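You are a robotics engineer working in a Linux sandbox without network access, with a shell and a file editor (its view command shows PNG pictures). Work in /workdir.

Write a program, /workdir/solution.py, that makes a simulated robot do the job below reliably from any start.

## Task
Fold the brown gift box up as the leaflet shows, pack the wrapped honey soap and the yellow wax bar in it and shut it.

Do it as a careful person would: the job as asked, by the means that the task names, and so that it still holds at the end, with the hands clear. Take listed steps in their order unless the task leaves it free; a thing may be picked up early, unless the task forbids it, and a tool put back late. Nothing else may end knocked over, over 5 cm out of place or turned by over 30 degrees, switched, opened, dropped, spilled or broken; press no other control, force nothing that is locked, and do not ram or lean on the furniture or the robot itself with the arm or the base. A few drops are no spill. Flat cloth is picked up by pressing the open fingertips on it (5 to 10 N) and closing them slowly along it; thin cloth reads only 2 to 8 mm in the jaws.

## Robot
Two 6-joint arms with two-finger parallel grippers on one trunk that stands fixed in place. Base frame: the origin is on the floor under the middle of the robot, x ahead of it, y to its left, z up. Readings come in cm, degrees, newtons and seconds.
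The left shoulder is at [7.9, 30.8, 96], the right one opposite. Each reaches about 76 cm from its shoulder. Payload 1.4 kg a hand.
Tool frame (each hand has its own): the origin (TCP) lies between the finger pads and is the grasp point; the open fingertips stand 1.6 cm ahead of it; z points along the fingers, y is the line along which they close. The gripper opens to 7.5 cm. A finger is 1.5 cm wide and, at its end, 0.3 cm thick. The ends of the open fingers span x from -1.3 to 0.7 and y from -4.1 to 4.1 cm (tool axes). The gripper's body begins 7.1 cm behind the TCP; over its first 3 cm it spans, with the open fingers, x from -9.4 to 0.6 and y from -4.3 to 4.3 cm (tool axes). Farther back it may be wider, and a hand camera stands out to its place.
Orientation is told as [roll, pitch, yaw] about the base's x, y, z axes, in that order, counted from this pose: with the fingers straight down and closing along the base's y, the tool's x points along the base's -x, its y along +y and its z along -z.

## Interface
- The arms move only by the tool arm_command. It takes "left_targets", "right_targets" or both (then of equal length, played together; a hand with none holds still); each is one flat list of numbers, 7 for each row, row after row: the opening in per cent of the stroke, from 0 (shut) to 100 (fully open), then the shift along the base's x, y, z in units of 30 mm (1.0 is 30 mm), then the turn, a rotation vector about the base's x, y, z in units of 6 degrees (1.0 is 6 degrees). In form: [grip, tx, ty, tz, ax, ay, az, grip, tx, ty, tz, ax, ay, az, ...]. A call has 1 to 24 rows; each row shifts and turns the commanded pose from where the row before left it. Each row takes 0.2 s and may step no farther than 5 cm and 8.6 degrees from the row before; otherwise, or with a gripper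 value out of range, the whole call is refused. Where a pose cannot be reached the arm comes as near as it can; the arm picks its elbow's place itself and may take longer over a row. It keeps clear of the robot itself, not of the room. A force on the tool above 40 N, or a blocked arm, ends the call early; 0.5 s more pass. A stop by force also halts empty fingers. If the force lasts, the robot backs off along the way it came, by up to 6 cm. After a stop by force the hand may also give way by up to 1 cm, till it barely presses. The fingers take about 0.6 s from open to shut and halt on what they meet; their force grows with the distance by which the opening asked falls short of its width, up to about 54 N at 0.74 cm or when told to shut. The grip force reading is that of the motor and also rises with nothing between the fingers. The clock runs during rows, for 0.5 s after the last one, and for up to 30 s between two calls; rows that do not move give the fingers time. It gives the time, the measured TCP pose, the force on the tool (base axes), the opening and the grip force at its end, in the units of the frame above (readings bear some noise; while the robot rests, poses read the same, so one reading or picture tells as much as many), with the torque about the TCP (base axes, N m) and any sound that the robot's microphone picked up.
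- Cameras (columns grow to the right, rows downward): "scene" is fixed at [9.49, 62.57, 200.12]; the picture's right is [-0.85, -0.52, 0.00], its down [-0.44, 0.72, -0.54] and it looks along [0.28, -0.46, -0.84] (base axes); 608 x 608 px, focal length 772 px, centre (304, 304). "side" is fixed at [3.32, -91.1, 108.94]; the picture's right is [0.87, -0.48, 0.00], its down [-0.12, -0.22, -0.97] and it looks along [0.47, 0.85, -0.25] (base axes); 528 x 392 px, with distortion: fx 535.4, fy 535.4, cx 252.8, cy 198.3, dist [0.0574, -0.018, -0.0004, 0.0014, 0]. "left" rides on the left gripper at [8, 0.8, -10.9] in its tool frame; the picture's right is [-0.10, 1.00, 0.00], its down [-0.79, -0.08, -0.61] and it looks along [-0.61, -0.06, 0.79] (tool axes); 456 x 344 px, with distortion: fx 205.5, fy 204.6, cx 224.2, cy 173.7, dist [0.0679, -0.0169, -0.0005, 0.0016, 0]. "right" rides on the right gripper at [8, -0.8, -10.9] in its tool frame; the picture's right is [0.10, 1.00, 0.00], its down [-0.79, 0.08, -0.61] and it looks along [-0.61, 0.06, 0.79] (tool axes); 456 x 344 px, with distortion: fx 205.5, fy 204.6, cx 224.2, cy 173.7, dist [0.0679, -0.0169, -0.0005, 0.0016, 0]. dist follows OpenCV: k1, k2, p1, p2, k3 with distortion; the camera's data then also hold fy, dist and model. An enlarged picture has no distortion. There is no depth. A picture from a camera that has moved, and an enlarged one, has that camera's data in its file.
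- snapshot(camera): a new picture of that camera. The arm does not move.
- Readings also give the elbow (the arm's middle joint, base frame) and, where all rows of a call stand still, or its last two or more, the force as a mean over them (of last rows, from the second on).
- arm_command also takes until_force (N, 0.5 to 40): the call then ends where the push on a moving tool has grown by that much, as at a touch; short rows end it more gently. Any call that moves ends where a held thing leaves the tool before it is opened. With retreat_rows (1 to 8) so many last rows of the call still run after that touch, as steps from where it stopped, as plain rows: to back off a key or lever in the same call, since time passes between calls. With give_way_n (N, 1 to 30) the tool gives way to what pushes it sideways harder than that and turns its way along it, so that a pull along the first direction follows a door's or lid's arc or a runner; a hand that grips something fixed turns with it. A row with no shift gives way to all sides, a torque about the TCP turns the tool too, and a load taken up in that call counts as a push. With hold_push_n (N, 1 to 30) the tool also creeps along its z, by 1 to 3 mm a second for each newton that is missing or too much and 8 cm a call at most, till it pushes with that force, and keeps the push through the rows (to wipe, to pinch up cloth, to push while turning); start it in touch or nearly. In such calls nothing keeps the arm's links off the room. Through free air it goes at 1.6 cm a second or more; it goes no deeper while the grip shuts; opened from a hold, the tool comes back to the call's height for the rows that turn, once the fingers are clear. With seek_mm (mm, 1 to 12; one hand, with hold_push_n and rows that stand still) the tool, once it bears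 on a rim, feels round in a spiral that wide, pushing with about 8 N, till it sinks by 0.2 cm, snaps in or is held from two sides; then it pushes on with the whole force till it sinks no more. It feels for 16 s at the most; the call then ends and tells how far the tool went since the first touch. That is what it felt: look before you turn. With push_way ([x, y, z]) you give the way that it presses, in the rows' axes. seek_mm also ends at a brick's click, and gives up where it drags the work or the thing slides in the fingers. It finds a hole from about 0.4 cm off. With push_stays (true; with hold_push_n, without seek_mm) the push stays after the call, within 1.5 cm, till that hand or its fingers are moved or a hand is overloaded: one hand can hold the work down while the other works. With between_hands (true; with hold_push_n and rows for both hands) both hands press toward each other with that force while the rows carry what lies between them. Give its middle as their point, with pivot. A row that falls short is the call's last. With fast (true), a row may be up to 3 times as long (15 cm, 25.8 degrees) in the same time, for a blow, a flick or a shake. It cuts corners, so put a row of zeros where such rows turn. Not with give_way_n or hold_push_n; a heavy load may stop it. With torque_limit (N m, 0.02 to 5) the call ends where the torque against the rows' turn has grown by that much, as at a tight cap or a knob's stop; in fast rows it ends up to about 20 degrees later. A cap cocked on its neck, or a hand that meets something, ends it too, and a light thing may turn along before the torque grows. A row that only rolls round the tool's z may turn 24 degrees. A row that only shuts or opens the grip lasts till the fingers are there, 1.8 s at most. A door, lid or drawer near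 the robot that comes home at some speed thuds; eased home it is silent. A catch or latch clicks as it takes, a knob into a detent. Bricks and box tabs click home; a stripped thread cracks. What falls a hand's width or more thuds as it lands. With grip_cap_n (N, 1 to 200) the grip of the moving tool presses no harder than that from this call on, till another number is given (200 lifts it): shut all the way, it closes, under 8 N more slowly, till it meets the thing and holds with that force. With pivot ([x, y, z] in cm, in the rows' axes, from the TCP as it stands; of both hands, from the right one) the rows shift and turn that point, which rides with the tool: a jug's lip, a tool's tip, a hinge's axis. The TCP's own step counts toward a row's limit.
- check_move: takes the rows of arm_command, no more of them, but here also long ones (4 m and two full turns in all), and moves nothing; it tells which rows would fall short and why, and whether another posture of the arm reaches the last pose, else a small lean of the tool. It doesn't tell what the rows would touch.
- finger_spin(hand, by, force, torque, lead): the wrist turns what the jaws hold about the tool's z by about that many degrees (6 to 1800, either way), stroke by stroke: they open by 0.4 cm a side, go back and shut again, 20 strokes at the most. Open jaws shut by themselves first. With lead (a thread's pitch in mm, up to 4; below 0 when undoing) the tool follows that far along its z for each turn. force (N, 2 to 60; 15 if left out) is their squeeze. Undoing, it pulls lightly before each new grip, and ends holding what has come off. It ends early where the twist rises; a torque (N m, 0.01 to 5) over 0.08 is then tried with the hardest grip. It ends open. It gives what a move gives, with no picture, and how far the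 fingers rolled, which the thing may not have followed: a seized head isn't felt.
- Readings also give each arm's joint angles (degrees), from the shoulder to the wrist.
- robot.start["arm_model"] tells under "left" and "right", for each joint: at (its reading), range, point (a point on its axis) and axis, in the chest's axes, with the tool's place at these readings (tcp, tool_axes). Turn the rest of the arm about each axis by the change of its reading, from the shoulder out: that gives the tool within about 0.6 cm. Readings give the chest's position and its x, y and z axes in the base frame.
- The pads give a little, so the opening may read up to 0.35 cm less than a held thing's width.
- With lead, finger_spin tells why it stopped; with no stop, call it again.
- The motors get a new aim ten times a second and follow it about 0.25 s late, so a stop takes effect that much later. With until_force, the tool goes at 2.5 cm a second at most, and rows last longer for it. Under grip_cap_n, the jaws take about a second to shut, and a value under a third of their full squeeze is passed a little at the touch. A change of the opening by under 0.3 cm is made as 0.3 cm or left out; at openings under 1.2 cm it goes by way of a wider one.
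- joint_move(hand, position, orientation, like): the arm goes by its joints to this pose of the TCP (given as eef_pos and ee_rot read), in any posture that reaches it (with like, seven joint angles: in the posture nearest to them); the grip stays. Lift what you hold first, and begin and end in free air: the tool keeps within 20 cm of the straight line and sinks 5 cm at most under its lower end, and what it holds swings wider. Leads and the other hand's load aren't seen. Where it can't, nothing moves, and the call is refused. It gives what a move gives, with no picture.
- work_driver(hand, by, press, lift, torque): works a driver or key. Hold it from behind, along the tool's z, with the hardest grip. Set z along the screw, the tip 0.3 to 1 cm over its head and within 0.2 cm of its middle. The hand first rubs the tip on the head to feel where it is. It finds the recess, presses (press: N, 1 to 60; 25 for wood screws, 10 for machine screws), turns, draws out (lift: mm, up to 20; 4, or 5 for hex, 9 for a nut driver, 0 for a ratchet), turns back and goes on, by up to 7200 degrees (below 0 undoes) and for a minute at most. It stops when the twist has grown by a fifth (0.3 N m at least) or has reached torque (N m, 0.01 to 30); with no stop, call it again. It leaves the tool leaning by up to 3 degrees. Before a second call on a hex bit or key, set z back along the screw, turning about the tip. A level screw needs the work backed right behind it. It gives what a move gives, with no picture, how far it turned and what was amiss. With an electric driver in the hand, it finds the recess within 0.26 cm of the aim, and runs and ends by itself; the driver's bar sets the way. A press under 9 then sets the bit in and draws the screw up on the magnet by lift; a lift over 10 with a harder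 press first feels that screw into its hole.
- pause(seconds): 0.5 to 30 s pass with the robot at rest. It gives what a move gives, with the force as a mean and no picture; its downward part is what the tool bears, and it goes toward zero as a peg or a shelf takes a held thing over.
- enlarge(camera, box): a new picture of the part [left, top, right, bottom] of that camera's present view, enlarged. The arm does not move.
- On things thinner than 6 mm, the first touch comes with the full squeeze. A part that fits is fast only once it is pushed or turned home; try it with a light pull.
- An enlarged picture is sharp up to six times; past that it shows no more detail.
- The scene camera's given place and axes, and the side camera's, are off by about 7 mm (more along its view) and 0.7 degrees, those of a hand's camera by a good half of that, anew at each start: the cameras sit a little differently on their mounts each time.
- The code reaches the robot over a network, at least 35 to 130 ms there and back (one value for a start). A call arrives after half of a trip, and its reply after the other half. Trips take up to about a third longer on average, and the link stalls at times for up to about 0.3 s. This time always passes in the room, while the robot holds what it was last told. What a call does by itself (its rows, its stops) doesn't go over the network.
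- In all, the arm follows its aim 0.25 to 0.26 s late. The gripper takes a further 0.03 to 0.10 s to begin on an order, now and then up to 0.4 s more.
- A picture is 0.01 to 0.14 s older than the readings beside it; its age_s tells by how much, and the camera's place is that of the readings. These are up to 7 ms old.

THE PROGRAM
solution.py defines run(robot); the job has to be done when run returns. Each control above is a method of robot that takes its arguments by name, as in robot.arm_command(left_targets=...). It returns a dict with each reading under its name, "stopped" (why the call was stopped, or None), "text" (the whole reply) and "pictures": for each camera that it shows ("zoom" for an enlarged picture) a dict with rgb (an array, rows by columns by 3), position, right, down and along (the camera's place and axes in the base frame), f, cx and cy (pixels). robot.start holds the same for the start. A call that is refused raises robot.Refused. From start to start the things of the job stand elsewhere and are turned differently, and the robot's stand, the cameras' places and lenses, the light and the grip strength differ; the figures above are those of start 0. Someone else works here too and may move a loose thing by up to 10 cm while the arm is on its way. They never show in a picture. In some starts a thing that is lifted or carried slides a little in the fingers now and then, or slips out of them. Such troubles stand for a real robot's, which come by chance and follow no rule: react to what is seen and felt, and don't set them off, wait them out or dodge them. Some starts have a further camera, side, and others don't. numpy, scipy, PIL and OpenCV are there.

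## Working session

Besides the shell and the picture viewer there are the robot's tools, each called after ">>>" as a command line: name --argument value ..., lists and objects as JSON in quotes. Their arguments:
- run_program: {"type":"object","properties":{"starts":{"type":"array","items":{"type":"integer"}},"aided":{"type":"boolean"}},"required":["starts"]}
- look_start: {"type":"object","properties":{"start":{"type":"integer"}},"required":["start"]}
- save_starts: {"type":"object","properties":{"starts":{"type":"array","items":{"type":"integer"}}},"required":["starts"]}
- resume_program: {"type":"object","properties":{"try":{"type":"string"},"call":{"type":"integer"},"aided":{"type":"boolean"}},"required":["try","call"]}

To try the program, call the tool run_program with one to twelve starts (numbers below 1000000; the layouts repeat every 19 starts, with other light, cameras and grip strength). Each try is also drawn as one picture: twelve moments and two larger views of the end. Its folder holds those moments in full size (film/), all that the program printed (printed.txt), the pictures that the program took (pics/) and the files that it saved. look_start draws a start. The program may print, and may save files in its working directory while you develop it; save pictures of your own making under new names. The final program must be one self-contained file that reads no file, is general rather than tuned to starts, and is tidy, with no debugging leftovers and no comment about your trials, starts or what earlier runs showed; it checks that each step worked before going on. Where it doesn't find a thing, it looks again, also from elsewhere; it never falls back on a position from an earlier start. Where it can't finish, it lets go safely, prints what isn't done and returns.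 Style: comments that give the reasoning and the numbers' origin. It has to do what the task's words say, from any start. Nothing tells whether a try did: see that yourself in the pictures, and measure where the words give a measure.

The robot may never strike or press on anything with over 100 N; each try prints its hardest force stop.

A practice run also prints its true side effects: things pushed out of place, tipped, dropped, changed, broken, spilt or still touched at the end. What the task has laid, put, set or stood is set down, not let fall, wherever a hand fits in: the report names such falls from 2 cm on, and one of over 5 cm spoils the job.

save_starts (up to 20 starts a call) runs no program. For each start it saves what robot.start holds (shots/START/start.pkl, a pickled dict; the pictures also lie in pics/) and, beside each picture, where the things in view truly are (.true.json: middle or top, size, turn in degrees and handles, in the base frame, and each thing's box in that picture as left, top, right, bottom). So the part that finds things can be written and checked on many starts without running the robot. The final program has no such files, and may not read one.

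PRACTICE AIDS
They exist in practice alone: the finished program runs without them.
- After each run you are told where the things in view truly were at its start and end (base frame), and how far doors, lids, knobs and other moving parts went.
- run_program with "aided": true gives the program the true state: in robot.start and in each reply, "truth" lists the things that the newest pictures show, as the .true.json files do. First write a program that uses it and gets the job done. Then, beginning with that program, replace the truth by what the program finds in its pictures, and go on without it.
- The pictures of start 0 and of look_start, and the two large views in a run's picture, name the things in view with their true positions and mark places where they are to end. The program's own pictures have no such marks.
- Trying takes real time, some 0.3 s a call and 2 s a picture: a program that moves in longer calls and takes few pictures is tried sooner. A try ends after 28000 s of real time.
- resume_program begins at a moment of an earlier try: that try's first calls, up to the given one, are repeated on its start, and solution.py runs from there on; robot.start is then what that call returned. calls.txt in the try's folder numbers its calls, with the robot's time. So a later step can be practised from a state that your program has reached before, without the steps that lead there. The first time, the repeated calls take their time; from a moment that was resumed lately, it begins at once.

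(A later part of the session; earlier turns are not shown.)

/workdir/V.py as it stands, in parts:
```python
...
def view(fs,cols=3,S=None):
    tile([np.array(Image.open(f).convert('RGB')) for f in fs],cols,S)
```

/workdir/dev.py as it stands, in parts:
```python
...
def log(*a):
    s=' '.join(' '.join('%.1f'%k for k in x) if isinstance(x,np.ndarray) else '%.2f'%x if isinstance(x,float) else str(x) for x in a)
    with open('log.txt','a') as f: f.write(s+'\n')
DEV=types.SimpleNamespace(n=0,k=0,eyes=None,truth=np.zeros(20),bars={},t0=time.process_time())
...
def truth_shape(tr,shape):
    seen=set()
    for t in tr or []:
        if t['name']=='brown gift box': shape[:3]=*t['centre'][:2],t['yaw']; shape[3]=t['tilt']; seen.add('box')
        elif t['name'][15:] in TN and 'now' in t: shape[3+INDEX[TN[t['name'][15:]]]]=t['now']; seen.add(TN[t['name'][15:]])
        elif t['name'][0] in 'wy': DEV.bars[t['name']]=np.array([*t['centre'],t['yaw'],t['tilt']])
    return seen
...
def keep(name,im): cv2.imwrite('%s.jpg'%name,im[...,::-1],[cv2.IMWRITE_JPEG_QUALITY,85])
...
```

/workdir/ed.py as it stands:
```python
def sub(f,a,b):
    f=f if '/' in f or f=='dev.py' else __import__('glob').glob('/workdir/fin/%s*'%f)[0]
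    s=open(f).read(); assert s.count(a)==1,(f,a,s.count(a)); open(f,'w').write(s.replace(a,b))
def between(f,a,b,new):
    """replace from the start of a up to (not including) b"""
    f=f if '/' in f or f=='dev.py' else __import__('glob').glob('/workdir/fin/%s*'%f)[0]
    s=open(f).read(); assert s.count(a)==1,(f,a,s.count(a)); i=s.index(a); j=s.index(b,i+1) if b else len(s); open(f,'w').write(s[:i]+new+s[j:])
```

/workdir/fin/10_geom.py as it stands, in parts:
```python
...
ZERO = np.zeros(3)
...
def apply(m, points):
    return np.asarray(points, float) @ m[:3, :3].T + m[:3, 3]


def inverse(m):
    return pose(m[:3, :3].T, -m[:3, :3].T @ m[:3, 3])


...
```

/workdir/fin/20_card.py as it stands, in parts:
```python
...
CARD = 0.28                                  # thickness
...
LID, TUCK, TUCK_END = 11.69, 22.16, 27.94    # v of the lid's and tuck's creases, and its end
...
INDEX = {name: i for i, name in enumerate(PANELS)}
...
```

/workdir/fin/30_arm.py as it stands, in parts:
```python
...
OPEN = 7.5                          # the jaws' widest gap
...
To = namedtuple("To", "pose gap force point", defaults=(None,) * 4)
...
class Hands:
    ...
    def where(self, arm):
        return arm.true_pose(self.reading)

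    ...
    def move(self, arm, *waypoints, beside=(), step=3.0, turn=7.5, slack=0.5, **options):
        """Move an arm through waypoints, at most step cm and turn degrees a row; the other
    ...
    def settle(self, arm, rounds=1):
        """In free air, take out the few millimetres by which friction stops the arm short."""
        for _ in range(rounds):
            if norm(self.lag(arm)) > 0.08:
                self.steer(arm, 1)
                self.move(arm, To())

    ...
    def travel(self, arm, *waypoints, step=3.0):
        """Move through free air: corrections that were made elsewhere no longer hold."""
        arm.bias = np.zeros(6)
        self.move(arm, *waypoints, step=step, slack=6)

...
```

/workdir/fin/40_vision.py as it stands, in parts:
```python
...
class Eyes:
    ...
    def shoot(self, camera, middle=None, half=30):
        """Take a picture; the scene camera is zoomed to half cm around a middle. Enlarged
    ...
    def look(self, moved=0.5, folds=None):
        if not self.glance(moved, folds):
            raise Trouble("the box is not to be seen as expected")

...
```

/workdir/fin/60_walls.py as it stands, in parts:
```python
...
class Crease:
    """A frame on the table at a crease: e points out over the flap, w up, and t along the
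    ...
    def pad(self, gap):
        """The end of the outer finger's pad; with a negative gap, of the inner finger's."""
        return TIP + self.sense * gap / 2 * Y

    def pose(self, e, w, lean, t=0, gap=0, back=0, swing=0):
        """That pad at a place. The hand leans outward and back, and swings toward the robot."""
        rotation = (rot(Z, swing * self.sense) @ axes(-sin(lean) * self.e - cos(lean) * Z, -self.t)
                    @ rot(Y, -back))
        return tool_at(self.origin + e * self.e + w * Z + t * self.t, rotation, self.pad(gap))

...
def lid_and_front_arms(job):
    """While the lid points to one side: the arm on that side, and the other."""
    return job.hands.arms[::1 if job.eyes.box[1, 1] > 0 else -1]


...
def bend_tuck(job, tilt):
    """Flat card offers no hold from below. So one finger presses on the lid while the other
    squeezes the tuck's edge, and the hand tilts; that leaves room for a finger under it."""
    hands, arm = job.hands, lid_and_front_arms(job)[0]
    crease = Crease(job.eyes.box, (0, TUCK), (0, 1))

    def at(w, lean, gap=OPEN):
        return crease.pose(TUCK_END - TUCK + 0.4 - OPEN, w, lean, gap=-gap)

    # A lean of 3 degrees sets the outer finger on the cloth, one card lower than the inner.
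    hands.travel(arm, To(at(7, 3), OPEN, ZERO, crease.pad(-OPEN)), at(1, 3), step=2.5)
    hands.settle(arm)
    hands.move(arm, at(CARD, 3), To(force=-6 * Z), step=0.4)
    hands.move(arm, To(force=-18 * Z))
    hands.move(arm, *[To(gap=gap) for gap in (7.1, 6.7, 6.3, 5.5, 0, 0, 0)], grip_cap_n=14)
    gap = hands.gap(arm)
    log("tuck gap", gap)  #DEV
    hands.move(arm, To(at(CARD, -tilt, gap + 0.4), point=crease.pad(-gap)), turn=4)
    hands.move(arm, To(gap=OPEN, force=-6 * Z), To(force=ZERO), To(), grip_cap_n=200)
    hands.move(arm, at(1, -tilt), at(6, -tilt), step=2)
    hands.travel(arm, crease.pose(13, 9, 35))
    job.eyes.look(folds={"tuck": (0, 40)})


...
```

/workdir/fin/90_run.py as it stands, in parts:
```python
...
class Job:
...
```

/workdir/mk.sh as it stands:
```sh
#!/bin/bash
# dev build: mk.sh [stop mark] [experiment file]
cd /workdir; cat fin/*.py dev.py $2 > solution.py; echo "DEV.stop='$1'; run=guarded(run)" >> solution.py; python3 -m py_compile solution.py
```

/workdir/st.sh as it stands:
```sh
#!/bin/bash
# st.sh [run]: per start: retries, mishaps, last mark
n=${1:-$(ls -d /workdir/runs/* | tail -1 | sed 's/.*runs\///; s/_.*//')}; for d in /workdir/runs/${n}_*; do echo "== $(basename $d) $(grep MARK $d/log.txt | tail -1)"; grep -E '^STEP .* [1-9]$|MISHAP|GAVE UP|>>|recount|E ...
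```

```bash
cd /workdir; ./st.sh 096; sed -n '/MARK A/,/MARK back/p;/MARK right/,/MARK tray/p' runs/096_start320/log.txt | sed 's/ [RL]\(frea\|baea\)=[0-9]*//g' | cut -c1-200
```

```text
== 096_start314 MARK shut call 681 t 1168.00 cpu 75
STEP pack the soap and the wax bar 1
  >> 650 stopped in row 4 (left hand): the held thing left the tool; the commanded pose is now the measured one
recount left 0.1 -0.0 0.3
recount right 0.0 -0.2 -0.1
PEEK end 681 37.8 1.0 -88.0 0.0 Rto=85 Rin=94 Rwi=103 Lwi=100
== 096_start318 MARK shut call 688 t 1155.70 cpu 69
STEP pack the soap and the wax bar 1
PEEK end 688 38.1 0.7 -90.0 0.0 Rin=99 Rwi=103 Lwi=102
== 096_start320 MARK shut call 795 t 1424.60 cpu 82
MISHAP 256 the finger did not get under the lid
STEP fold the back wall 1
  >> 542 stopped in row 1 (right hand): the force on the tool passed its limit at 40 N (the readings are from after the stop); the commanded pose is now the measured one
MISHAP 542 the move was stopped: stopped in row 1 (right hand): the force on the tool passed its limit at 40 N (the readings are from after the stop); the commanded pose 
recount left 0.1 0.1 0.1
recount right 0.2 0.1 0.2
STEP lock the left side 1
STEP pack the soap and the wax bar 1
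PEEK end 795 38.4 1.4 -89.0 0.0 Rwi=102 Lwi=102
== 096_start321 MARK shut call 643 t 1119.10 cpu 63
STEP pack the soap and the wax bar 1
PEEK end 643 37.7 0.4 -91.0 0.0 Rwi=103 Lwi=103
== 096_start322 MARK shut call 668 t 1122.20 cpu 72
  >> 433 stopped in row 1 (left hand): the held thing left the tool; the commanded pose is now the measured one
recount left 0.0 -0.2 0.0
recount right 0.0 0.2 0.2
STEP pack the soap and the wax bar 1
PEEK end 668 36.7 -0.1 -90.0 0.0 Rwi=101 Lwi=99
== 096_start324 MARK shut call 678 t 1152.60 cpu 65
STEP pack the soap and the wax bar 1
PEEK end 678 36.6 0.3 -90.0 0.0 Rwi=102 Lwi=103
== 096_start326 MARK shut call 678 t 1197.30 cpu 68
STEP pack the soap and the wax bar 1
PEEK end 678 37.1 0.7 -90.0 0.0 Rwi=102 Lwi=100
== 096_start327 MARK shut call 680 t 1140.20 cpu 72
STEP pack the soap and the wax bar 1
PEEK end 680 36.6 0.4 -90.0 0.0 Rwi=102 Lwi=102
MARK A call 183 t 216.50 cpu 17
STEP fold the back wall 0
tuck gap 6.82
fit71 c195 lrs q0.89/430 box 33.5 -0.0 2 (err -1.1 -0.2 -0) tuck=3[3]
tuck gap 6.86
fit72 c207 lrs q0.90/432 box 33.6 0.3 2 (err -1.0 -0.3 -0) tuck=3[4]
tuck gap 6.84
fit73 c219 lrs q0.86/434 box 33.6 0.6 2 (err -1.0 -0.3 -0) tuck=3[4]
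tuck gap 6.84
fit74 c231 lrs q0.89/431 box 33.6 0.9 2 (err -1.1 -0.2 -0) tuck=4[5]
tuck gap 6.82
fit75 c243 lrs q0.89/433 box 33.6 1.1 2 (err -1.1 -0.2 -0) tuck=5[6]
fit76 c256 lrs q0.67/366 box 33.6 0.9 2 (err -1.1 -0.4 -0) back=-1[0] lid=6 Lwi=-5
fit77 c256 lrs q0.67/366 box 33.6 0.9 2 (err -1.1 -0.4 -0) back=-1[0] lid=6 Lwi=-5
fit78 c256 lrs q0.67/366 box 33.6 0.9 2 (err -1.1 -0.4 -0) back=-1[0] lid=6 Lwi=-5
MISHAP 256 the finger did not get under the lid
PEEK mishap 259 34.7 1.3 2.0 0.0 
fit79 c270 lrs q0.92/585 box 33.6 1.0 2 (err -1.1 -0.3 -0) front=1[0] back=-1[0] tuck=7[9]
STEP fold the back wall 1
tuck gap 6.88
fit80 c284 lrs q0.92/435 box 33.7 1.0 2 (err -1.0 -0.2 -0) tuck=8[10]
tuck gap 6.60
fit81 c296 lrs q0.92/439 box 33.7 0.8 2 (err -1.0 -0.2 -0) tuck=13[15]
fit82 c309 lrs q0.93/309 box 33.6 0.7 2 (err -1.1 -0.3 -0) back=70[70] tuck=13[22]
  lag 311 l 0.1 5.2 5.1 | -0.2 0.4 -1.1
  lag 312 l 0.1 3.2 4.6 | -0.0 -0.8 1.1
  lag 313 l 0.1 2.0 3.7 | -0.0 -0.9 0.8
  lag 314 l 0.1 1.5 3.2 | 0.0 -1.0 0.5
  lag 315 l 0.1 1.3 3.0 | -0.0 -1.0 0.4
PEEK b140 318 34.7 1.0 2.0 0.0 back=142 tuck=17-15-15
fit83 c328 lrs q0.86/462 box 33.6 0.7 2 (err -1.1 -0.2 -0) back=85[85]-3[-8]
MARK back call 328 t 560.40 cpu 36
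MARK right call 503 t 941.20 cpu 62
STEP lock the left side 0
fit98 c517 lrs q0.95/298 box 37.9 0.3 -90 (err -1.1 -0.2 -1) Lou=4[4]
fit99 c524 lrs q0.92/345 box 37.9 0.4 -90 (err -1.0 -0.1 -1) Lou=38
  lag 529 l -4.5 -3.0 6.8 | 0.8 0.2 0.3
  lag 530 l -4.7 -3.0 5.7 | 0.7 0.2 -0.0
PEEK die 537 38.9 0.5 -89.0 0.0 front=90 Rou=90 Rto=84 Rin=96 Lou=90 Lto=99 Lin=61
die gap 1.64 53.00 -0.1 0.5 -0.9
  >> 542 stopped in row 1 (right hand): the force on the tool passed its limit at 40 N (the readings are from after the stop); the commanded pose is now the measured one
MISHAP 542 the move was stopped: stopped in row 1 (right hand): the force on the tool passed its limit at 40 N (the readings are from after the stop); the commanded pose is now the measured one
PEEK mishap 545 39.1 0.7 -89.0 0.0 front=89 Rou=90 Rto=84 Rin=96 Lou=90 Lto=73 Lin=107
recount left 0.1 0.1 0.1
recount right 0.2 0.1 0.2
fit100 c558 lrs q0.97/624 box 38.0 0.3 -89 (err -1.1 -0.4 -0)[90] Lou=96[90] Lto=61[78] Lin=32[101]
STEP lock the left side 1
  >> 575 heard: click, click
seat 0.92 9.60 0.1 0.0 0.9
fit101 c586 lrs q0.97/630 box 37.9 0.4 -89 (err -1.1 -0.4 -1)[90][90] Lou=95[90] Lto=77[83] Lin=103[96]
fit102 c589 lrs q0.98/613 box 37.9 0.4 -89 (err -1.1 -0.4 -1) front=89 back=87
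MARK tray call 589 t 1060.90 cpu 67
```

```bash
cd /workdir && for d in runs/08[89]_* runs/092_* runs/09[56]_*; do grep -q 'tuck gap' $d/log.txt 2>/dev/null && echo $(basename $d) $(grep -A1 'tuck gap' $d/log.txt | grep -o 'gap [0-9.]*\|tuck=[0-9]*\[[0-9-]*\]' | sed 's/gap //; s/tuck=//' | tr '\n' ' ') '|' $(grep 'die gap' $d/log.txt | awk '{print $3}' | tr '\n' ' ') '|' $(grep '^tips' $d/log.txt | tail -2 | cut -d' ' -f2- | sed 's/left/L/; s/right/R/'); done; grep -n "def measure_fingertips" -A48 fin/40_vision.py
```

```text
089_start303 6.79 7[8] 6.73 16[17] | 0.84 0.84 | L -1.0 -0.4 0.3 -0.0 1.77 R -0.7 -0.7 0.8 -0.0 2.33
089_start304 6.96 8[9] 6.93 17[19] | 1.54 0.84 1.65 1.29 1.33 1.29 0.88 | L -0.6 -0.1 0.5 -0.2 1.05 R -0.6 -0.6 0.9 -0.2 1.96
089_start305 7.03 9[10] 6.85 | 0.85 0.85 | L -0.9 -1.0 0.6 -0.5 3.44 R -0.7 -0.2 0.5 -1.0 2.44
089_start306 6.97 8[9] 6.78 16[17] | 1.52 0.86 1.63 0.86 | L -1.0 -1.0 0.3 -0.3 2.83 R -0.4 -0.4 0.8 0.0 1.39
089_start307 6.85 7[8] 6.77 15[17] | 1.22 0.89 1.29 0.85 | L -1.0 -0.2 0.6 -0.5 2.69 R -0.8 -0.4 1.1 -0.2 3.15
089_start308 6.92 10[10] | 1.52 0.87 1.63 0.87 | L -0.5 -1.0 0.6 -0.1 2.33 R -0.7 -0.3 0.5 -0.2 1.26
089_start309 6.99 9[10] 6.94 16[18] | 1.61 0.86 1.30 0.86 | L -0.6 -0.1 0.7 -0.4 1.62 R -0.6 -1.2 0.9 -0.5 4.09
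089_start310 6.98 8[9] 6.93 16[18] | 0.89 0.86 | L -0.2 0.0 0.4 -1.0 1.83 R -0.6 -0.4 0.6 -0.0 1.32
089_start311 7.08 9[9] 6.84 16[19] | 0.87 1.65 0.84 | L -0.9 -0.2 0.5 -0.3 1.87 R -0.1 -0.2 0.1 0.1 0.19
092_start100 7.00 8[10] 6.73 16[19] | 1.62 1.45 1.39 1.16 0.86 1.45 0.86 | L -0.6 0.0 0.9 -0.0 1.92 R -0.5 -0.5 0.9 -0.2 2.12
092_start302 7.01 8[9] 6.94 18[19] | 1.43 0.84 0.85 | L -1.1 -0.4 0.2 -0.1 1.98 R -0.7 -0.2 0.7 -0.1 1.56
092_start311 6.96 8[9] 6.96 16[20] | 0.87 1.62 0.87 | L -0.9 -0.3 0.3 -0.1 1.46 R -0.4 -0.4 0.5 0.1 0.93
092_start312 6.92 10[10] | 1.67 1.75 0.86 1.63 1.75 0.86 | L -0.5 0.0 0.1 -0.3 0.53 R -0.7 -0.3 0.4 -0.5 1.59
092_start313 6.89 7[9] 6.72 14[16] | 1.63 1.72 0.83 1.56 0.87 | L -0.9 -0.2 0.6 -0.3 1.91 R -0.5 -0.5 0.7 -0.5 1.72
092_start314 6.93 7[8] 6.79 15[17] 6.75 19[22] | 1.36 0.84 1.26 0.88 | L -0.2 -0.1 0.1 -0.1 0.14 R -0.7 -0.4 0.5 -0.2 1.60
092_start315 6.97 8[10] 6.80 17[19] | 1.34 0.84 1.34 0.84 | L -0.6 -0.3 0.5 0.2 1.11 R -0.7 -0.0 1.3 0.5 3.71
092_start316 7.03 8[10] 6.93 17[19] | 1.58 1.39 1.39 1.32 1.35 0.86 1.65 1.52 0.86 | L -0.7 -0.1 0.5 -0.2 1.10 R -0.3 0.0 1.0 0.4 1.76
092_start317 7.02 8[9] 6.80 17[18] | 1.62 0.83 1.73 1.37 0.86 | L -0.9 -0.6 0.0 -0.3 1.55 R -0.4 -0.6 0.6 -0.2 1.39
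092_start318 7.01 8[9] 6.78 15[17] | 1.47 0.84 1.26 0.84 | L -0.7 0.1 0.4 -0.5 1.42 R -0.9 -0.1 0.9 -1.0 4.02
095_start302 6.97 8[9] 6.71 17[19] | 0.87 0.85 | L -1.0 -0.4 0.2 -0.1 1.78 R -0.7 -0.1 1.0 -0.2 2.41
095_start323 6.89 7[10] 6.79 15[19] | 1.39 0.86 1.57 1.24 0.86 | L -0.8 0.7 0.2 0.2 1.53 R -0.6 -0.8 0.7 -1.0 3.28
095_start325 6.98 8[9] 6.88 15[17] | 0.85 1.41 0.86 | L -0.7 0.2 0.5 -0.4 1.57 R -1.3 -0.3 1.2 -0.2 4.97
096_start314 6.89 7[8] 6.83 13[14] | 1.50 0.84 1.57 1.57 0.84 | L -0.4 -0.2 0.2 -0.2 0.43 R -0.8 -0.5 0.8 -0.2 2.60
096_start318 6.99 7[8] 6.91 16[18] | 1.57 0.84 1.57 1.47 1.34 1.26 0.86 | L -0.7 0.0 0.4 -0.5 1.32 R -0.9 -0.2 0.9 -1.0 4.11
096_start320 6.82 3[3] 6.86 3[4] 6.84 3[4] 6.84 4[5] 6.82 5[6] 6.88 8[10] 6.60 13[15] | 0.84 1.64 | L -0.7 -0.4 0.6 -0.1 1.57 R -0.8 -0.2 0.9 -0.3 2.44
096_start321 7.02 7[10] 6.76 17[20] | 1.51 0.86 1.53 0.86 | L -0.9 -0.3 0.3 -0.2 1.47 R -0.3 0.0 0.8 -0.4 1.39
096_start322 6.95 8[9] 6.76 18[18] | 0.86 1.50 0.86 | L -0.9 0.8 0.4 -0.4 2.36 R -0.5 -0.4 0.8 0.1 1.77
096_start324 7.01 9[9] 6.70 17[18] | 1.45 0.85 1.76 1.46 0.85 | L -0.7 0.0 0.4 -0.3 1.09 R -0.7 -0.3 0.8 0.1 1.86
096_start326 6.90 7[8] 6.85 13[16] 6.69 17[21] | 1.43 0.85 0.85 | L -1.0 0.1 0.7 -0.5 2.88 R -0.2 -0.9 0.7 -0.5 2.03
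096_start327 6.77 8[9] 6.62 16[18] 6.50 21[23] | 1.63 0.86 1.50 0.85 | L -0.5 -0.6 0.5 -0.5 1.72 R 0.0 -0.1 0.5 -0.2 0.37
373:    def measure_fingertips(self, arm, pictures):
374-        """Tie a hand's camera to its open fingertips. They are what stays dark in all of its
375-        pictures; their ends lie at x = 0.6, y = +-3.9, z = 1.55 in the tool frame."""
376-        view = pictures[0]
377-        light = np.percentile([p.light for p in pictures], 70, axis=0)
378-        columns = self.ERRORS[arm.name]
379-
380-        def expected(errors):
381-            local = apply(inverse(nudged(arm.camera, errors[12:18])), block((0.6,), (-3.9, 3.9), (1.55,)))
382-            return (view.centre - 0.5 + view.f * local[:, :2] / local[:, 2:]).ravel()
383-
384-        seen = []
385-        for x, y in expected(self.mean[columns]).reshape(2, 2).astype(int):
386-            window = light[y - 14:y + 22, x - 14:x + 15]
387-            dark = window < np.log(np.exp([np.percentile(window, 5), np.median(window[:5])]).mean())
388-            top = np.argmax(dark.sum(axis=1) >= 2)
389-            seen += [x - 14 + np.nonzero(dark[top:top + 4])[1].mean(), y - 14 + top - 0.5]
390-        slope = np.zeros((4, len(self.mean)))
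391-        slope[:, columns] = slopes(expected, self.mean[columns])
392-        miss = seen - expected(self.mean[columns])
393-        spread = np.linalg.inv(slope @ self.covariance @ slope.T + 0.7 ** 2 * np.eye(4))   # 0.7 px of error
394-        log("tips", arm.name, miss, miss @ spread @ miss)  #DEV
395-        if miss @ spread @ miss < 25:
396-            gain = self.covariance @ slope.T @ spread
397-            self.accept(self.mean + gain @ miss, self.covariance - gain @ slope @ self.covariance)
398-
399-    def begin_folding(self):
400-        """A folded box is a worse target than the flat blank: keep the errors as they are now,
401-        and let creases sway by a few degrees from one look to the next."""
402-        self.covariance = np.diag(np.r_[np.ones(20), np.full(50, 1e-6)])
403-        self.calibrating, self.sway = False, np.r_[0.3, np.full(len(PANELS) - 1, 4.0)]
404-
405-
```

```bash
cd /workdir && cat > exp/bend.py <<'E'
def bend_tuck(job, tilt):
    hands, arm = job.hands, lid_and_front_arms(job)[0]
    crease = Crease(job.eyes.box, (0, TUCK), (0, 1))
    def at(w, lean, gap=OPEN):
        return crease.pose(TUCK_END - TUCK + 0.4 - OPEN, w, lean, gap=-gap)
    def tell(name):
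        T=hands.where(arm); g=hands.gap(arm); B=inverse(job.eyes.box)
        p=job.eyes.shoot(arm.name); truth_shape(p.truth,DEV.truth); keep('b%04d_%s'%(DEV.n,name),p.rgb)
        log(name,'gap',g,'F',hands.reading[arm.name+'_grip_force'],'in',apply(B@T,crease.pad(-g)),'out',apply(B@T,crease.pad(g)),'lean',float(np.degrees(np.arcsin((B@T)[1,2]))),'tuck',DEV.truth[3+INDEX['tuck']],'lid',DEV.truth[3+INDEX['lid']],DEV.truth[:3])
    hands.travel(arm, To(at(7, 3), OPEN, ZERO, crease.pad(-OPEN)), at(1, 3), step=2.5)
    hands.settle(arm); tell('above')
    hands.move(arm, at(CARD, 3), To(force=-6 * Z), step=0.4)
    hands.move(arm, To(force=-18 * Z)); tell('down')
    hands.move(arm, *[To(gap=gap) for gap in (7.1, 6.7, 6.3, 5.5, 0, 0, 0)], grip_cap_n=14); tell('squeezed')
    gap = hands.gap(arm)
    for k in (.33,.66,1):
        hands.move(arm, To(at(CARD, 3-k*(3+tilt), gap + 0.4), point=crease.pad(-gap)), turn=4); tell('tilt')
    hands.move(arm, To(gap=OPEN, force=-6 * Z), To(force=ZERO), To(), grip_cap_n=200)
    hands.move(arm, at(1, -tilt), at(6, -tilt), step=2)
    hands.travel(arm, crease.pose(13, 9, 35))
    job.eyes.look(folds={"tuck": (0, 40)})
def run(robot):
    job=Job(robot); bend_tuck(job,22); bend_tuck(job,30)
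E
./mk.sh "" exp/bend.py; grep 'MARK A' runs/096_start327/log.txt
```

```text
MARK A call 169 t 189.90 cpu 16
```

>>> resume_program --try "096_start320" --call 183 --aided true

```text
start 320: the program ran to its end; ended at 287 s after 40 calls; force stops 0; side effects: none; picture: runs/097_start320/film.png
truly, at the start (base frame, cm): brown gift box middle [42.6, -4.9, 74.1], turned -51.0 degrees; wrapped honey soap middle [24.4, 34.5, 75.0], turned -150.0 degrees; brown gift box inside top [42.9, -4.6, 74.3], turned -51.0 degrees; yellow wax bar middle [35.3, -30.1, 74.8], turned 12.0 degrees; brown gift box right front ear middle [43.2, -19.0, 74.1], turned to -0.0 degrees (shut 90.0, open 0.0); brown gift box front wall middle [36.0, -10.2, 74.1], turned to 0.0 degrees (shut 90.0, open 0.0); brown gift box left inner wall middle [30.4, 10.2, 74.1], turned to 0.0 degrees (shut 90.0, open 0.0); brown gift box right outer wall middle [50.4, -14.6, 74.1], turned to -0.0 degrees (shut 90.0, open 0.0); brown gift box left wall top middle [32.6, 7.6, 74.1], turned to 0.0 degrees (shut 90.0, open 0.0); brown gift box right wall top middle [52.6, -17.3, 74.1], turned to 0.0 degrees (shut 90.0, open 0.0); brown gift box left outer wall middle [34.8, 4.9, 74.1], turned to -0.0 degrees (shut 90.0, open 0.0); brown gift box left front ear middle [28.9, -1.3, 74.1], turned to -0.0 degrees (shut 90.0, open 0.0); brown gift box left back ear middle [42.0, 9.2, 74.1], turned to 0.0 degrees (shut 90.0, open 0.0); brown gift box right inner wall middle [54.8, -20.0, 74.1], turned to 0.0 degrees (shut 90.0, open 0.0); brown gift box left lid wing middle [49.2, 13.9, 74.1], turned to 0.0 degrees (shut 90.0, open 0.0); brown gift box right back ear middle [56.3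, -8.5, 74.1], turned to 0.0 degrees (shut 90.0, open 0.0)
truly, at the end (base frame, cm): brown gift box middle [34.6, 1.4, 74.2], turned 2.0 degrees; wrapped honey soap middle [41.1, 39.1, 75.0], turned -180.0 degrees; brown gift box inside top [34.6, 1.8, 74.3], turned 2.0 degrees; yellow wax bar middle [41.6, -38.3, 74.8], turned -1.0 degrees; brown gift box tuck flap middle [33.5, 26.3, 74.4], turned to 5.5 degrees (shut 90.0, open 0.0); brown gift box lid middle [33.9, 18.3, 74.2], turned to 0.0 degrees (shut 90.0, open 0.0); brown gift box left lid wing middle [23.4, 17.9, 74.2], turned to 0.3 degrees (shut 90.0, open 0.0); brown gift box right lid wing middle [44.4, 18.8, 74.2], turned to 0.2 degrees (shut 90.0, open 0.0); brown gift box back wall middle [34.2, 9.9, 74.2], turned to -0.0 degrees (shut 90.0, open 0.0); brown gift box left back ear middle [22.9, 9.3, 74.2], turned to 0.2 degrees (shut 90.0, open 0.0); brown gift box right back ear middle [45.6, 10.3, 74.2], turned to 0.2 degrees (shut 90.0, open 0.0); brown gift box front wall middle [35.0, -7.1, 74.1], turned to 0.0 degrees (shut 90.0, open 0.0); brown gift box left front ear middle [23.6, -7.5, 74.2], turned to 0.4 degrees (shut 90.0, open 0.0); brown gift box right front ear middle [46.3, -6.5, 74.2], turned to 0.1 degrees (shut 90.0, open 0.0); brown gift box left outer wall middle [22.1, 0.8, 74.2], turned to 0.0 degrees (shut 90.0, open 0.0); brown gift box right outer wall middle [47.1, 1.9, 74.2], turned to 0.0 degrees (shut 90.0, open 0.0)
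truly, parts that move: brown gift box right front ear turns from 90 (shut) to 0 (open) degrees: -0 at the start, -0 to 0.1 on the way, 0.1 at the end; brown gift box front wall turns from 90 (shut) to 0 (open) degrees: 0 at the start, 0 to 0 on the way, 0 at the end; brown gift box left inner wall turns from 90 (shut) to 0 (open) degrees: 0 at the start, 0 to 0 on the way, 0 at the end; brown gift box right outer wall turns from 90 (shut) to 0 (open) degrees: -0 at the start, -0 to 0.1 on the way, 0 at the end; brown gift box left wall top turns from 90 (shut) to 0 (open) degrees: 0 at the start, 0 to 0 on the way, 0 at the end; brown gift box right wall top turns from 90 (shut) to 0 (open) degrees: 0 at the start, 0 to 0 on the way, 0 at the end; brown gift box left outer wall turns from 90 (shut) to 0 (open) degrees: -0 at the start, -0 to -0 on the way, 0 at the end; brown gift box left front ear turns from 90 (shut) to 0 (open) degrees: -0 at the start, -0 to 0.4 on the way, 0.4 at the end
```

```bash
cd /workdir && cat runs/097*/log.txt | cut -c1-170; python3 -c "
from V import *
view(sorted(glob.glob('runs/097*/b0*.jpg'))[:6],3)"
```

```text
above gap 7.46 F 0.00 in -0.2 20.9 0.7 out -0.2 28.4 0.4 lean -2.55 tuck -0.00 lid -0.00 34.6 -0.1 2.0
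down gap 7.48 F 0.70 in -0.1 20.9 0.2 out -0.0 28.4 -0.1 lean -2.05 tuck 0.10 lid -0.00 34.6 -0.1 2.0
squeezed gap 6.88 F 11.40 in -0.0 21.2 0.2 out -0.0 28.1 -0.1 lean -2.35 tuck 0.20 lid -0.00 34.6 0.0 2.0
tilt gap 6.84 F 9.50 in -0.1 21.1 0.3 out -0.1 27.9 0.9 lean 5.05 tuck 9.40 lid -0.00 34.6 0.0 2.0
tilt gap 5.02 F 0.00 in -0.1 21.7 0.4 out -0.1 26.6 1.5 lean 13.67 tuck 2.30 lid 0.00 34.6 0.3 2.0
tilt gap 2.80 F 0.00 in -0.1 22.3 0.4 out -0.1 24.9 1.4 lean 21.27 tuck 2.30 lid -0.00 34.6 0.9 2.0
fit71 c203 lrs q0.89/429 box 33.6 0.4 2 (err -1.0 -0.2 -1) tuck=1[2]
above gap 7.48 F 0.00 in -0.1 20.9 0.8 out -0.1 28.4 0.5 lean -2.69 tuck 2.30 lid -0.00 34.6 0.6 3.0
down gap 7.50 F 0.70 in 0.1 21.0 0.2 out 0.2 28.5 -0.0 lean -2.02 tuck 2.30 lid -0.00 34.6 0.6 3.0
squeezed gap 6.80 F 13.40 in 0.2 21.4 0.2 out 0.1 28.2 -0.0 lean -2.24 tuck 2.40 lid -0.00 34.6 0.8 2.0
tilt gap 6.72 F 10.10 in 0.1 21.2 0.3 out 0.0 27.9 1.2 lean 8.19 tuck 14.20 lid -0.00 34.6 0.8 2.0
tilt gap 4.78 F 0.10 in 0.1 21.9 0.3 out 0.1 26.5 1.9 lean 19.40 tuck 5.50 lid -0.00 34.6 1.1 2.0
tilt gap 2.44 F 0.00 in 0.1 22.4 0.5 out 0.1 24.5 1.7 lean 29.04 tuck 5.50 lid -0.00 34.6 1.6 2.0
fit72 c223 lrs q0.89/427 box 33.6 1.1 2 (err -1.0 -0.3 0) tuck=4[6]
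END calls 223 cpu 3
```

>>> resume_program --try "096_start327" --call 169 --aided true

```text
start 327: the program ran to its end; ended at 259 s after 40 calls; force stops 0; side effects: none; picture: runs/098_start327/film.png
truly, at the start (base frame, cm): brown gift box middle [31.4, -1.7, 74.1], turned -27.0 degrees; wrapped honey soap middle [25.0, 23.5, 75.0], turned 52.0 degrees; brown gift box inside top [31.6, -1.3, 74.3], turned -27.0 degrees; yellow wax bar middle [23.0, -34.6, 74.8], turned 115.0 degrees; brown gift box right front ear middle [37.8, -14.3, 74.1], turned to -0.0 degrees (shut 90.0, open 0.0); brown gift box left lid wing middle [29.6, 18.2, 74.1], turned to 0.0 degrees (shut 90.0, open 0.0); brown gift box left back ear middle [25.0, 10.9, 74.1], turned to 0.0 degrees (shut 90.0, open 0.0); brown gift box front wall middle [27.6, -9.3, 74.1], turned to 0.0 degrees (shut 90.0, open 0.0); brown gift box back wall middle [35.2, 6.0, 74.1], turned to -0.0 degrees (shut 90.0, open 0.0); brown gift box lid middle [39.0, 13.5, 74.1], turned to -0.0 degrees (shut 90.0, open 0.0); brown gift box right outer wall middle [42.6, -7.3, 74.1], turned to -0.0 degrees (shut 90.0, open 0.0); brown gift box right wall top middle [45.7, -8.8, 74.1], turned to 0.0 degrees (shut 90.0, open 0.0); brown gift box left outer wall middle [20.2, 3.9, 74.1], turned to -0.0 degrees (shut 90.0, open 0.0); brown gift box tuck flap middle [42.6, 20.7, 74.1], turned to -0.0 degrees (shut 90.0, open 0.0); brown gift box right inner wall middle [48.8, -10.3, 74.1], turned to 0.0 degrees (shut 90.0, open 0.0); brown gift box left wall top middle [17.1, 5.5, 74.1], turned to -0.0 degrees (shut 90.0, open 0.0)
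truly, at the end (base frame, cm): brown gift box middle [33.1, 0.1, 74.2], turned 4.0 degrees; wrapped honey soap middle [40.5, 38.7, 75.0], turned 0.0 degrees; brown gift box inside top [33.1, 0.5, 74.3], turned 4.0 degrees; yellow wax bar middle [40.1, -38.9, 74.8], turned -180.0 degrees; brown gift box tuck flap middle [31.5, 24.9, 74.9], turned to 16.4 degrees (shut 90.0, open 0.0); brown gift box lid middle [32.1, 17.0, 74.2], turned to -0.0 degrees (shut 90.0, open 0.0); brown gift box right lid wing middle [42.5, 17.7, 74.2], turned to 0.4 degrees (shut 90.0, open 0.0); brown gift box left lid wing middle [21.6, 16.3, 74.2], turned to 0.3 degrees (shut 90.0, open 0.0); brown gift box back wall middle [32.6, 8.6, 74.2], turned to 0.0 degrees (shut 90.0, open 0.0); brown gift box right back ear middle [44.0, 9.2, 74.2], turned to 0.4 degrees (shut 90.0, open 0.0); brown gift box left back ear middle [21.2, 7.7, 74.2], turned to 0.3 degrees (shut 90.0, open 0.0); brown gift box front wall middle [33.7, -8.4, 74.1], turned to 0.0 degrees (shut 90.0, open 0.0); leaflet middle [66.8, -24.7, 87.3], turned -80.0 degrees; brown gift box left front ear middle [22.3, -9.0, 74.2], turned to 0.5 degrees (shut 90.0, open 0.0); brown gift box right front ear middle [45.0, -7.6, 74.2], turned to 0.2 degrees (shut 90.0, open 0.0); brown gift box right outer wall middle [45.6, 0.9, 74.2], turned to 0.0 degrees (shut 90.0, open 0.0)
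truly, parts that move: brown gift box right front ear turns from 90 (shut) to 0 (open) degrees: -0 at the start, -0 to 0.3 on the way, 0.2 at the end; brown gift box left lid wing turns from 90 (shut) to 0 (open) degrees: 0 at the start, 0 to 0.3 on the way, 0.3 at the end; brown gift box left back ear turns from 90 (shut) to 0 (open) degrees: 0 at the start, 0 to 0.3 on the way, 0.3 at the end; brown gift box front wall turns from 90 (shut) to 0 (open) degrees: 0 at the start, 0 to 0 on the way, 0 at the end; brown gift box back wall turns from 90 (shut) to 0 (open) degrees: -0 at the start, -0 to -0 on the way, 0 at the end; brown gift box lid turns from 90 (shut) to 0 (open) degrees: -0 at the start, -0.1 to -0 on the way, -0 at the end; brown gift box right outer wall turns from 90 (shut) to 0 (open) degrees: -0 at the start, -0 to 0.1 on the way, 0 at the end; brown gift box right wall top turns from 90 (shut) to 0 (open) degrees: 0 at the start, 0 to 0 on the way, -0 at the end
```

View /workdir/pics/sheet.png

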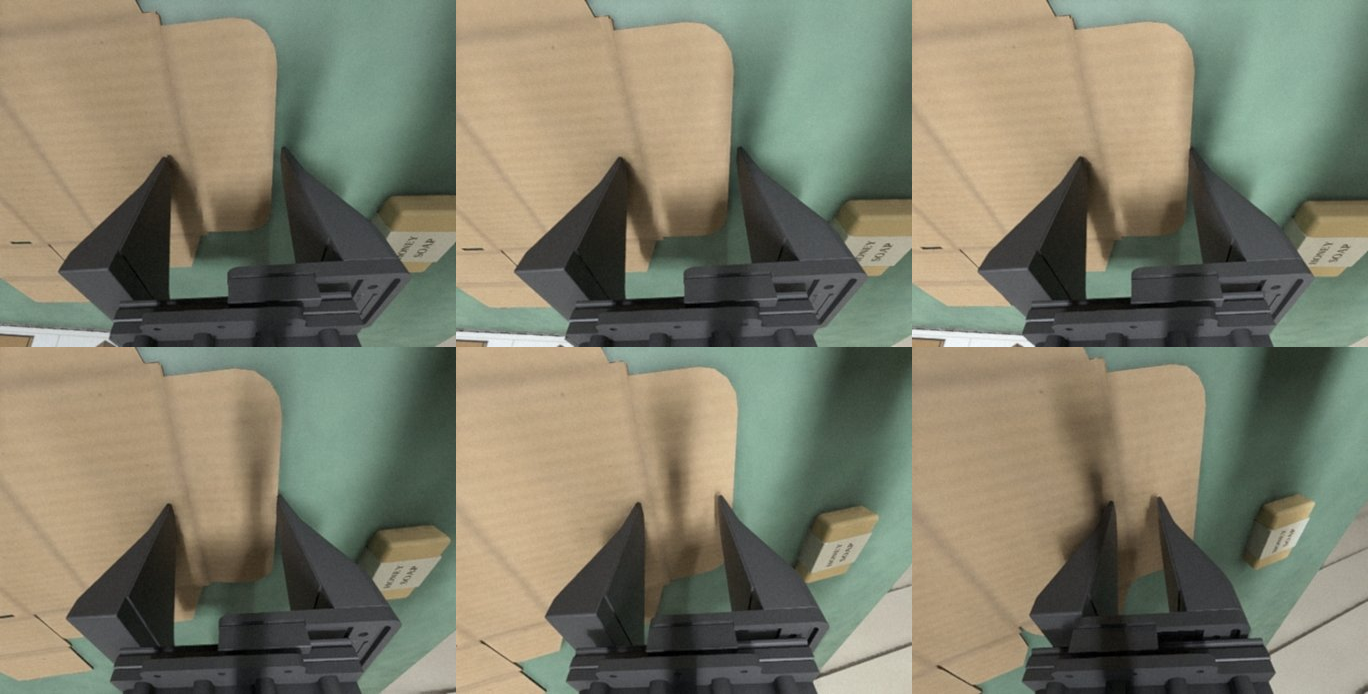

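```bash
cd /workdir && cat runs/098*/log.txt | cut -c1-170
```

```text
above gap 7.50 F 0.10 in -0.1 20.9 0.9 out -0.1 28.4 0.5 lean -3.00 tuck -0.00 lid 0.00 33.1 -0.2 4.0
down gap 7.49 F 0.00 in 0.1 21.0 0.3 out 0.1 28.5 -0.0 lean -2.38 tuck 0.10 lid -0.00 33.1 -0.2 4.0
squeezed gap 6.90 F 12.30 in 0.1 21.3 0.3 out 0.0 28.1 -0.0 lean -2.48 tuck 0.20 lid -0.00 33.1 0.0 4.0
tilt gap 6.86 F 10.40 in 0.0 21.0 0.3 out 0.1 27.9 0.9 lean 4.50 tuck 8.90 lid -0.00 33.1 0.0 4.0
tilt gap 6.77 F 13.10 in 0.0 21.1 0.4 out 0.0 27.7 1.9 lean 12.72 tuck 19.10 lid -0.00 33.1 0.0 4.0
tilt gap 2.54 F 0.00 in 0.3 22.3 0.5 out 0.2 24.7 1.4 lean 20.60 tuck 8.90 lid -0.00 33.2 0.5 4.0
fit70 c189 lrs q0.94/483 box 33.1 0.8 4 (err 0.0 0.4 -0) tuck=8[9]
above gap 7.50 F 0.10 in 0.0 20.8 0.9 out 0.0 28.3 0.6 lean -2.64 tuck 8.90 lid -0.00 33.1 0.4 4.0
down gap 7.49 F 0.00 in 0.2 21.0 0.3 out 0.1 28.4 -0.0 lean -2.40 tuck 8.90 lid -0.00 33.1 0.4 4.0
squeezed gap 6.69 F 11.20 in 0.2 21.2 0.3 out 0.1 27.8 0.0 lean -2.50 tuck 8.90 lid -0.10 33.1 0.6 4.0
tilt gap 6.59 F 13.50 in 0.1 21.0 0.4 out 0.1 27.5 1.2 lean 7.57 tuck 21.20 lid -0.00 33.1 0.6 4.0
tilt gap 5.60 F 6.60 in 0.1 21.8 0.4 out 0.1 27.1 2.3 lean 19.24 tuck 32.60 lid -0.10 33.2 0.4 4.0
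tilt gap 5.30 F 12.50 in 0.1 21.9 0.5 out 0.0 26.4 3.1 lean 30.33 tuck 42.00 lid -0.00 33.2 0.3 4.0
fit71 c209 lrs q0.93/490 box 33.1 0.5 4 (err 0.0 0.4 -0) tuck=15[16]
END calls 209 cpu 3
```

```bash
cd /workdir && cat > exp/bend.py <<'E'
def bend_tuck(job, tilt):
    hands, arm = job.hands, lid_and_front_arms(job)[0]
    crease = Crease(job.eyes.box, (0, TUCK), (0, 1))
    def at(w, lean, gap=OPEN):
        return crease.pose(TUCK_END - TUCK + 0.4 - OPEN, w, lean, gap=-gap)
    def tell(name):
        T=hands.where(arm); g=hands.gap(arm); B=inverse(job.eyes.box)
        p=job.eyes.shoot(arm.name); truth_shape(p.truth,DEV.truth); keep('b%04d_%s'%(DEV.n,name),p.rgb)
        log(name,'gap',g,'F',hands.reading[arm.name+'_grip_force'],'in',apply(B@T,crease.pad(-g)),'out',apply(B@T,crease.pad(g)),'lean',float(np.degrees(np.arcsin((B@T)[1,2]))),'tuck',DEV.truth[3+INDEX['tuck']],'lid',DEV.truth[3+INDEX['lid']],DEV.truth[:3])
    hands.travel(arm, To(at(7, 3), OPEN, ZERO, crease.pad(-OPEN)), at(1, 3), step=2.5)
    hands.settle(arm)
    hands.move(arm, at(CARD, 3), To(force=-6 * Z), step=0.4)
    hands.move(arm, To(force=-DN * Z))
    hands.move(arm, *[To(gap=gap) for gap in (7.1, 6.7, 6.3, 5.5, 0, 0, 0)], grip_cap_n=CAP)
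    gap = hands.gap(arm)
    hands.move(arm, To(force=-DN * Z - IN * crease.e), To(at(CARD, -tilt, gap + 0.4), point=crease.pad(-gap)), turn=TURN); tell('tilt')
    hands.move(arm, To(gap=OPEN, force=-6 * Z), To(force=ZERO), To(), grip_cap_n=200)
    hands.move(arm, at(1, -tilt), at(6, -tilt), step=2)
    hands.travel(arm, crease.pose(13, 9, 35))
    job.eyes.look(folds={"tuck": (0, 40)})
def run(robot):
    job=Job(robot); bend_tuck(job,22); bend_tuck(job,30)
DN,CAP,IN,TURN=18,14,6,4
E
./mk.sh "" exp/bend.py
```

```text
(no output)
```

>>> resume_program --try "096_start320" --call 183 --aided true

```text
start 320: the program ran to its end; ended at 283 s after 26 calls; force stops 0; side effects: none; picture: runs/099_start320/film.png
truly, at the start (base frame, cm): brown gift box middle [42.6, -4.9, 74.1], turned -51.0 degrees; wrapped honey soap middle [24.4, 34.5, 75.0], turned -150.0 degrees; brown gift box inside top [42.9, -4.6, 74.3], turned -51.0 degrees; yellow wax bar middle [35.3, -30.1, 74.8], turned 12.0 degrees; brown gift box right front ear middle [43.2, -19.0, 74.1], turned to -0.0 degrees (shut 90.0, open 0.0); brown gift box front wall middle [36.0, -10.2, 74.1], turned to 0.0 degrees (shut 90.0, open 0.0); brown gift box left inner wall middle [30.4, 10.2, 74.1], turned to 0.0 degrees (shut 90.0, open 0.0); brown gift box right outer wall middle [50.4, -14.6, 74.1], turned to -0.0 degrees (shut 90.0, open 0.0); brown gift box left wall top middle [32.6, 7.6, 74.1], turned to 0.0 degrees (shut 90.0, open 0.0); brown gift box right wall top middle [52.6, -17.3, 74.1], turned to 0.0 degrees (shut 90.0, open 0.0); brown gift box left outer wall middle [34.8, 4.9, 74.1], turned to -0.0 degrees (shut 90.0, open 0.0); brown gift box left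 front ear middle [28.9, -1.3, 74.1], turned to -0.0 degrees (shut 90.0, open 0.0); brown gift box left back ear middle [42.0, 9.2, 74.1], turned to 0.0 degrees (shut 90.0, open 0.0); brown gift box right inner wall middle [54.8, -20.0, 74.1], turned to 0.0 degrees (shut 90.0, open 0.0); brown gift box left lid wing middle [49.2, 13.9, 74.1], turned to 0.0 degrees (shut 90.0, open 0.0); brown gift box right back ear middle [56.3, -8.5, 74.1], turned to 0.0 degrees (shut 90.0, open 0.0)
truly, at the end (base frame, cm): brown gift box middle [34.7, -1.0, 74.2], turned 3.0 degrees; wrapped honey soap middle [41.1, 39.1, 75.0], turned -180.0 degrees; brown gift box inside top [34.7, -0.6, 74.3], turned 3.0 degrees; yellow wax bar middle [41.6, -38.3, 74.8], turned -1.0 degrees; brown gift box tuck flap middle [33.6, 23.9, 75.0], turned to 16.9 degrees (shut 90.0, open 0.0); brown gift box lid middle [33.9, 16.0, 74.2], turned to -0.0 degrees (shut 90.0, open 0.0); brown gift box right lid wing middle [44.4, 16.5, 74.2], turned to 0.4 degrees (shut 90.0, open 0.0); brown gift box left lid wing middle [23.4, 15.5, 74.2], turned to 0.4 degrees (shut 90.0, open 0.0); brown gift box back wall middle [34.3, 7.6, 74.2], turned to -0.0 degrees (shut 90.0, open 0.0); brown gift box right back ear middle [45.7, 8.0, 74.2], turned to 0.2 degrees (shut 90.0, open 0.0); brown gift box left back ear middle [23.0, 6.9, 74.2], turned to 0.2 degrees (shut 90.0, open 0.0); brown gift box front wall middle [35.1, -9.5, 74.2], turned to 0.0 degrees (shut 90.0, open 0.0); brown gift box left front ear middle [23.7, -9.9, 74.2], turned to 0.4 degrees (shut 90.0, open 0.0); brown gift box right front ear middle [46.4, -8.9, 74.2], turned to 0.1 degrees (shut 90.0, open 0.0); brown gift box right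 outer wall middle [47.2, -0.4, 74.2], turned to -0.0 degrees (shut 90.0, open 0.0); brown gift box left outer wall middle [22.2, -1.5, 74.2], turned to -0.0 degrees (shut 90.0, open 0.0)
truly, parts that move: brown gift box right front ear turns from 90 (shut) to 0 (open) degrees: -0 at the start, -0 to 0.1 on the way, 0.1 at the end; brown gift box front wall turns from 90 (shut) to 0 (open) degrees: 0 at the start, 0 to 0 on the way, 0 at the end; brown gift box left inner wall turns from 90 (shut) to 0 (open) degrees: 0 at the start, 0 to 0 on the way, 0 at the end; brown gift box right outer wall turns from 90 (shut) to 0 (open) degrees: -0 at the start, -0 to -0 on the way, -0 at the end; brown gift box left wall top turns from 90 (shut) to 0 (open) degrees: 0 at the start, 0 to 0 on the way, -0 at the end; brown gift box right wall top turns from 90 (shut) to 0 (open) degrees: 0 at the start, 0 to 0 on the way, 0 at the end; brown gift box left outer wall turns from 90 (shut) to 0 (open) degrees: -0 at the start, -0 to -0 on the way, -0 at the end; brown gift box left front ear turns from 90 (shut) to 0 (open) degrees: -0 at the start, -0 to 0.4 on the way, 0.4 at the end
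```

```bash
cd /workdir && cat runs/099*/log.txt | cut -c1-170
```

```text
tilt gap 4.92 F 0.10 in -0.2 21.3 0.4 out -0.2 25.9 2.1 lean 20.68 tuck 8.10 lid -0.00 34.6 -0.3 2.0
fit71 c196 lrs q0.90/431 box 33.6 -0.4 2 (err -1.0 -0.2 0) tuck=9[8]
tilt gap 5.28 F 15.50 in -0.1 21.4 0.4 out -0.1 26.0 3.0 lean 29.59 tuck 38.20 lid -0.00 34.7 -0.9 3.0
fit72 c209 lrs q0.90/440 box 33.6 -1.1 2 (err -1.1 -0.1 -1) tuck=15[17]
END calls 209 cpu 2
```

```bash
cd /workdir && cat > p.py <<'E'
from ed import *
sub('60','''    hands.move(arm, To(at(CARD, -tilt, gap + 0.4), point=crease.pad(-gap)), turn=4)
''','''    # Pushing inward as well keeps the edge from slipping off the outer pad.
    hands.move(arm, To(force=-18 * Z - 5 * crease.e), To(at(CARD, -tilt, gap + 0.4), point=crease.pad(-gap)),
               turn=4)
''')
E
python3 p.py && ./mk.sh && rm -rf old/fin_100 && cp -r fin old/fin_100
```

```text
(no output)
```

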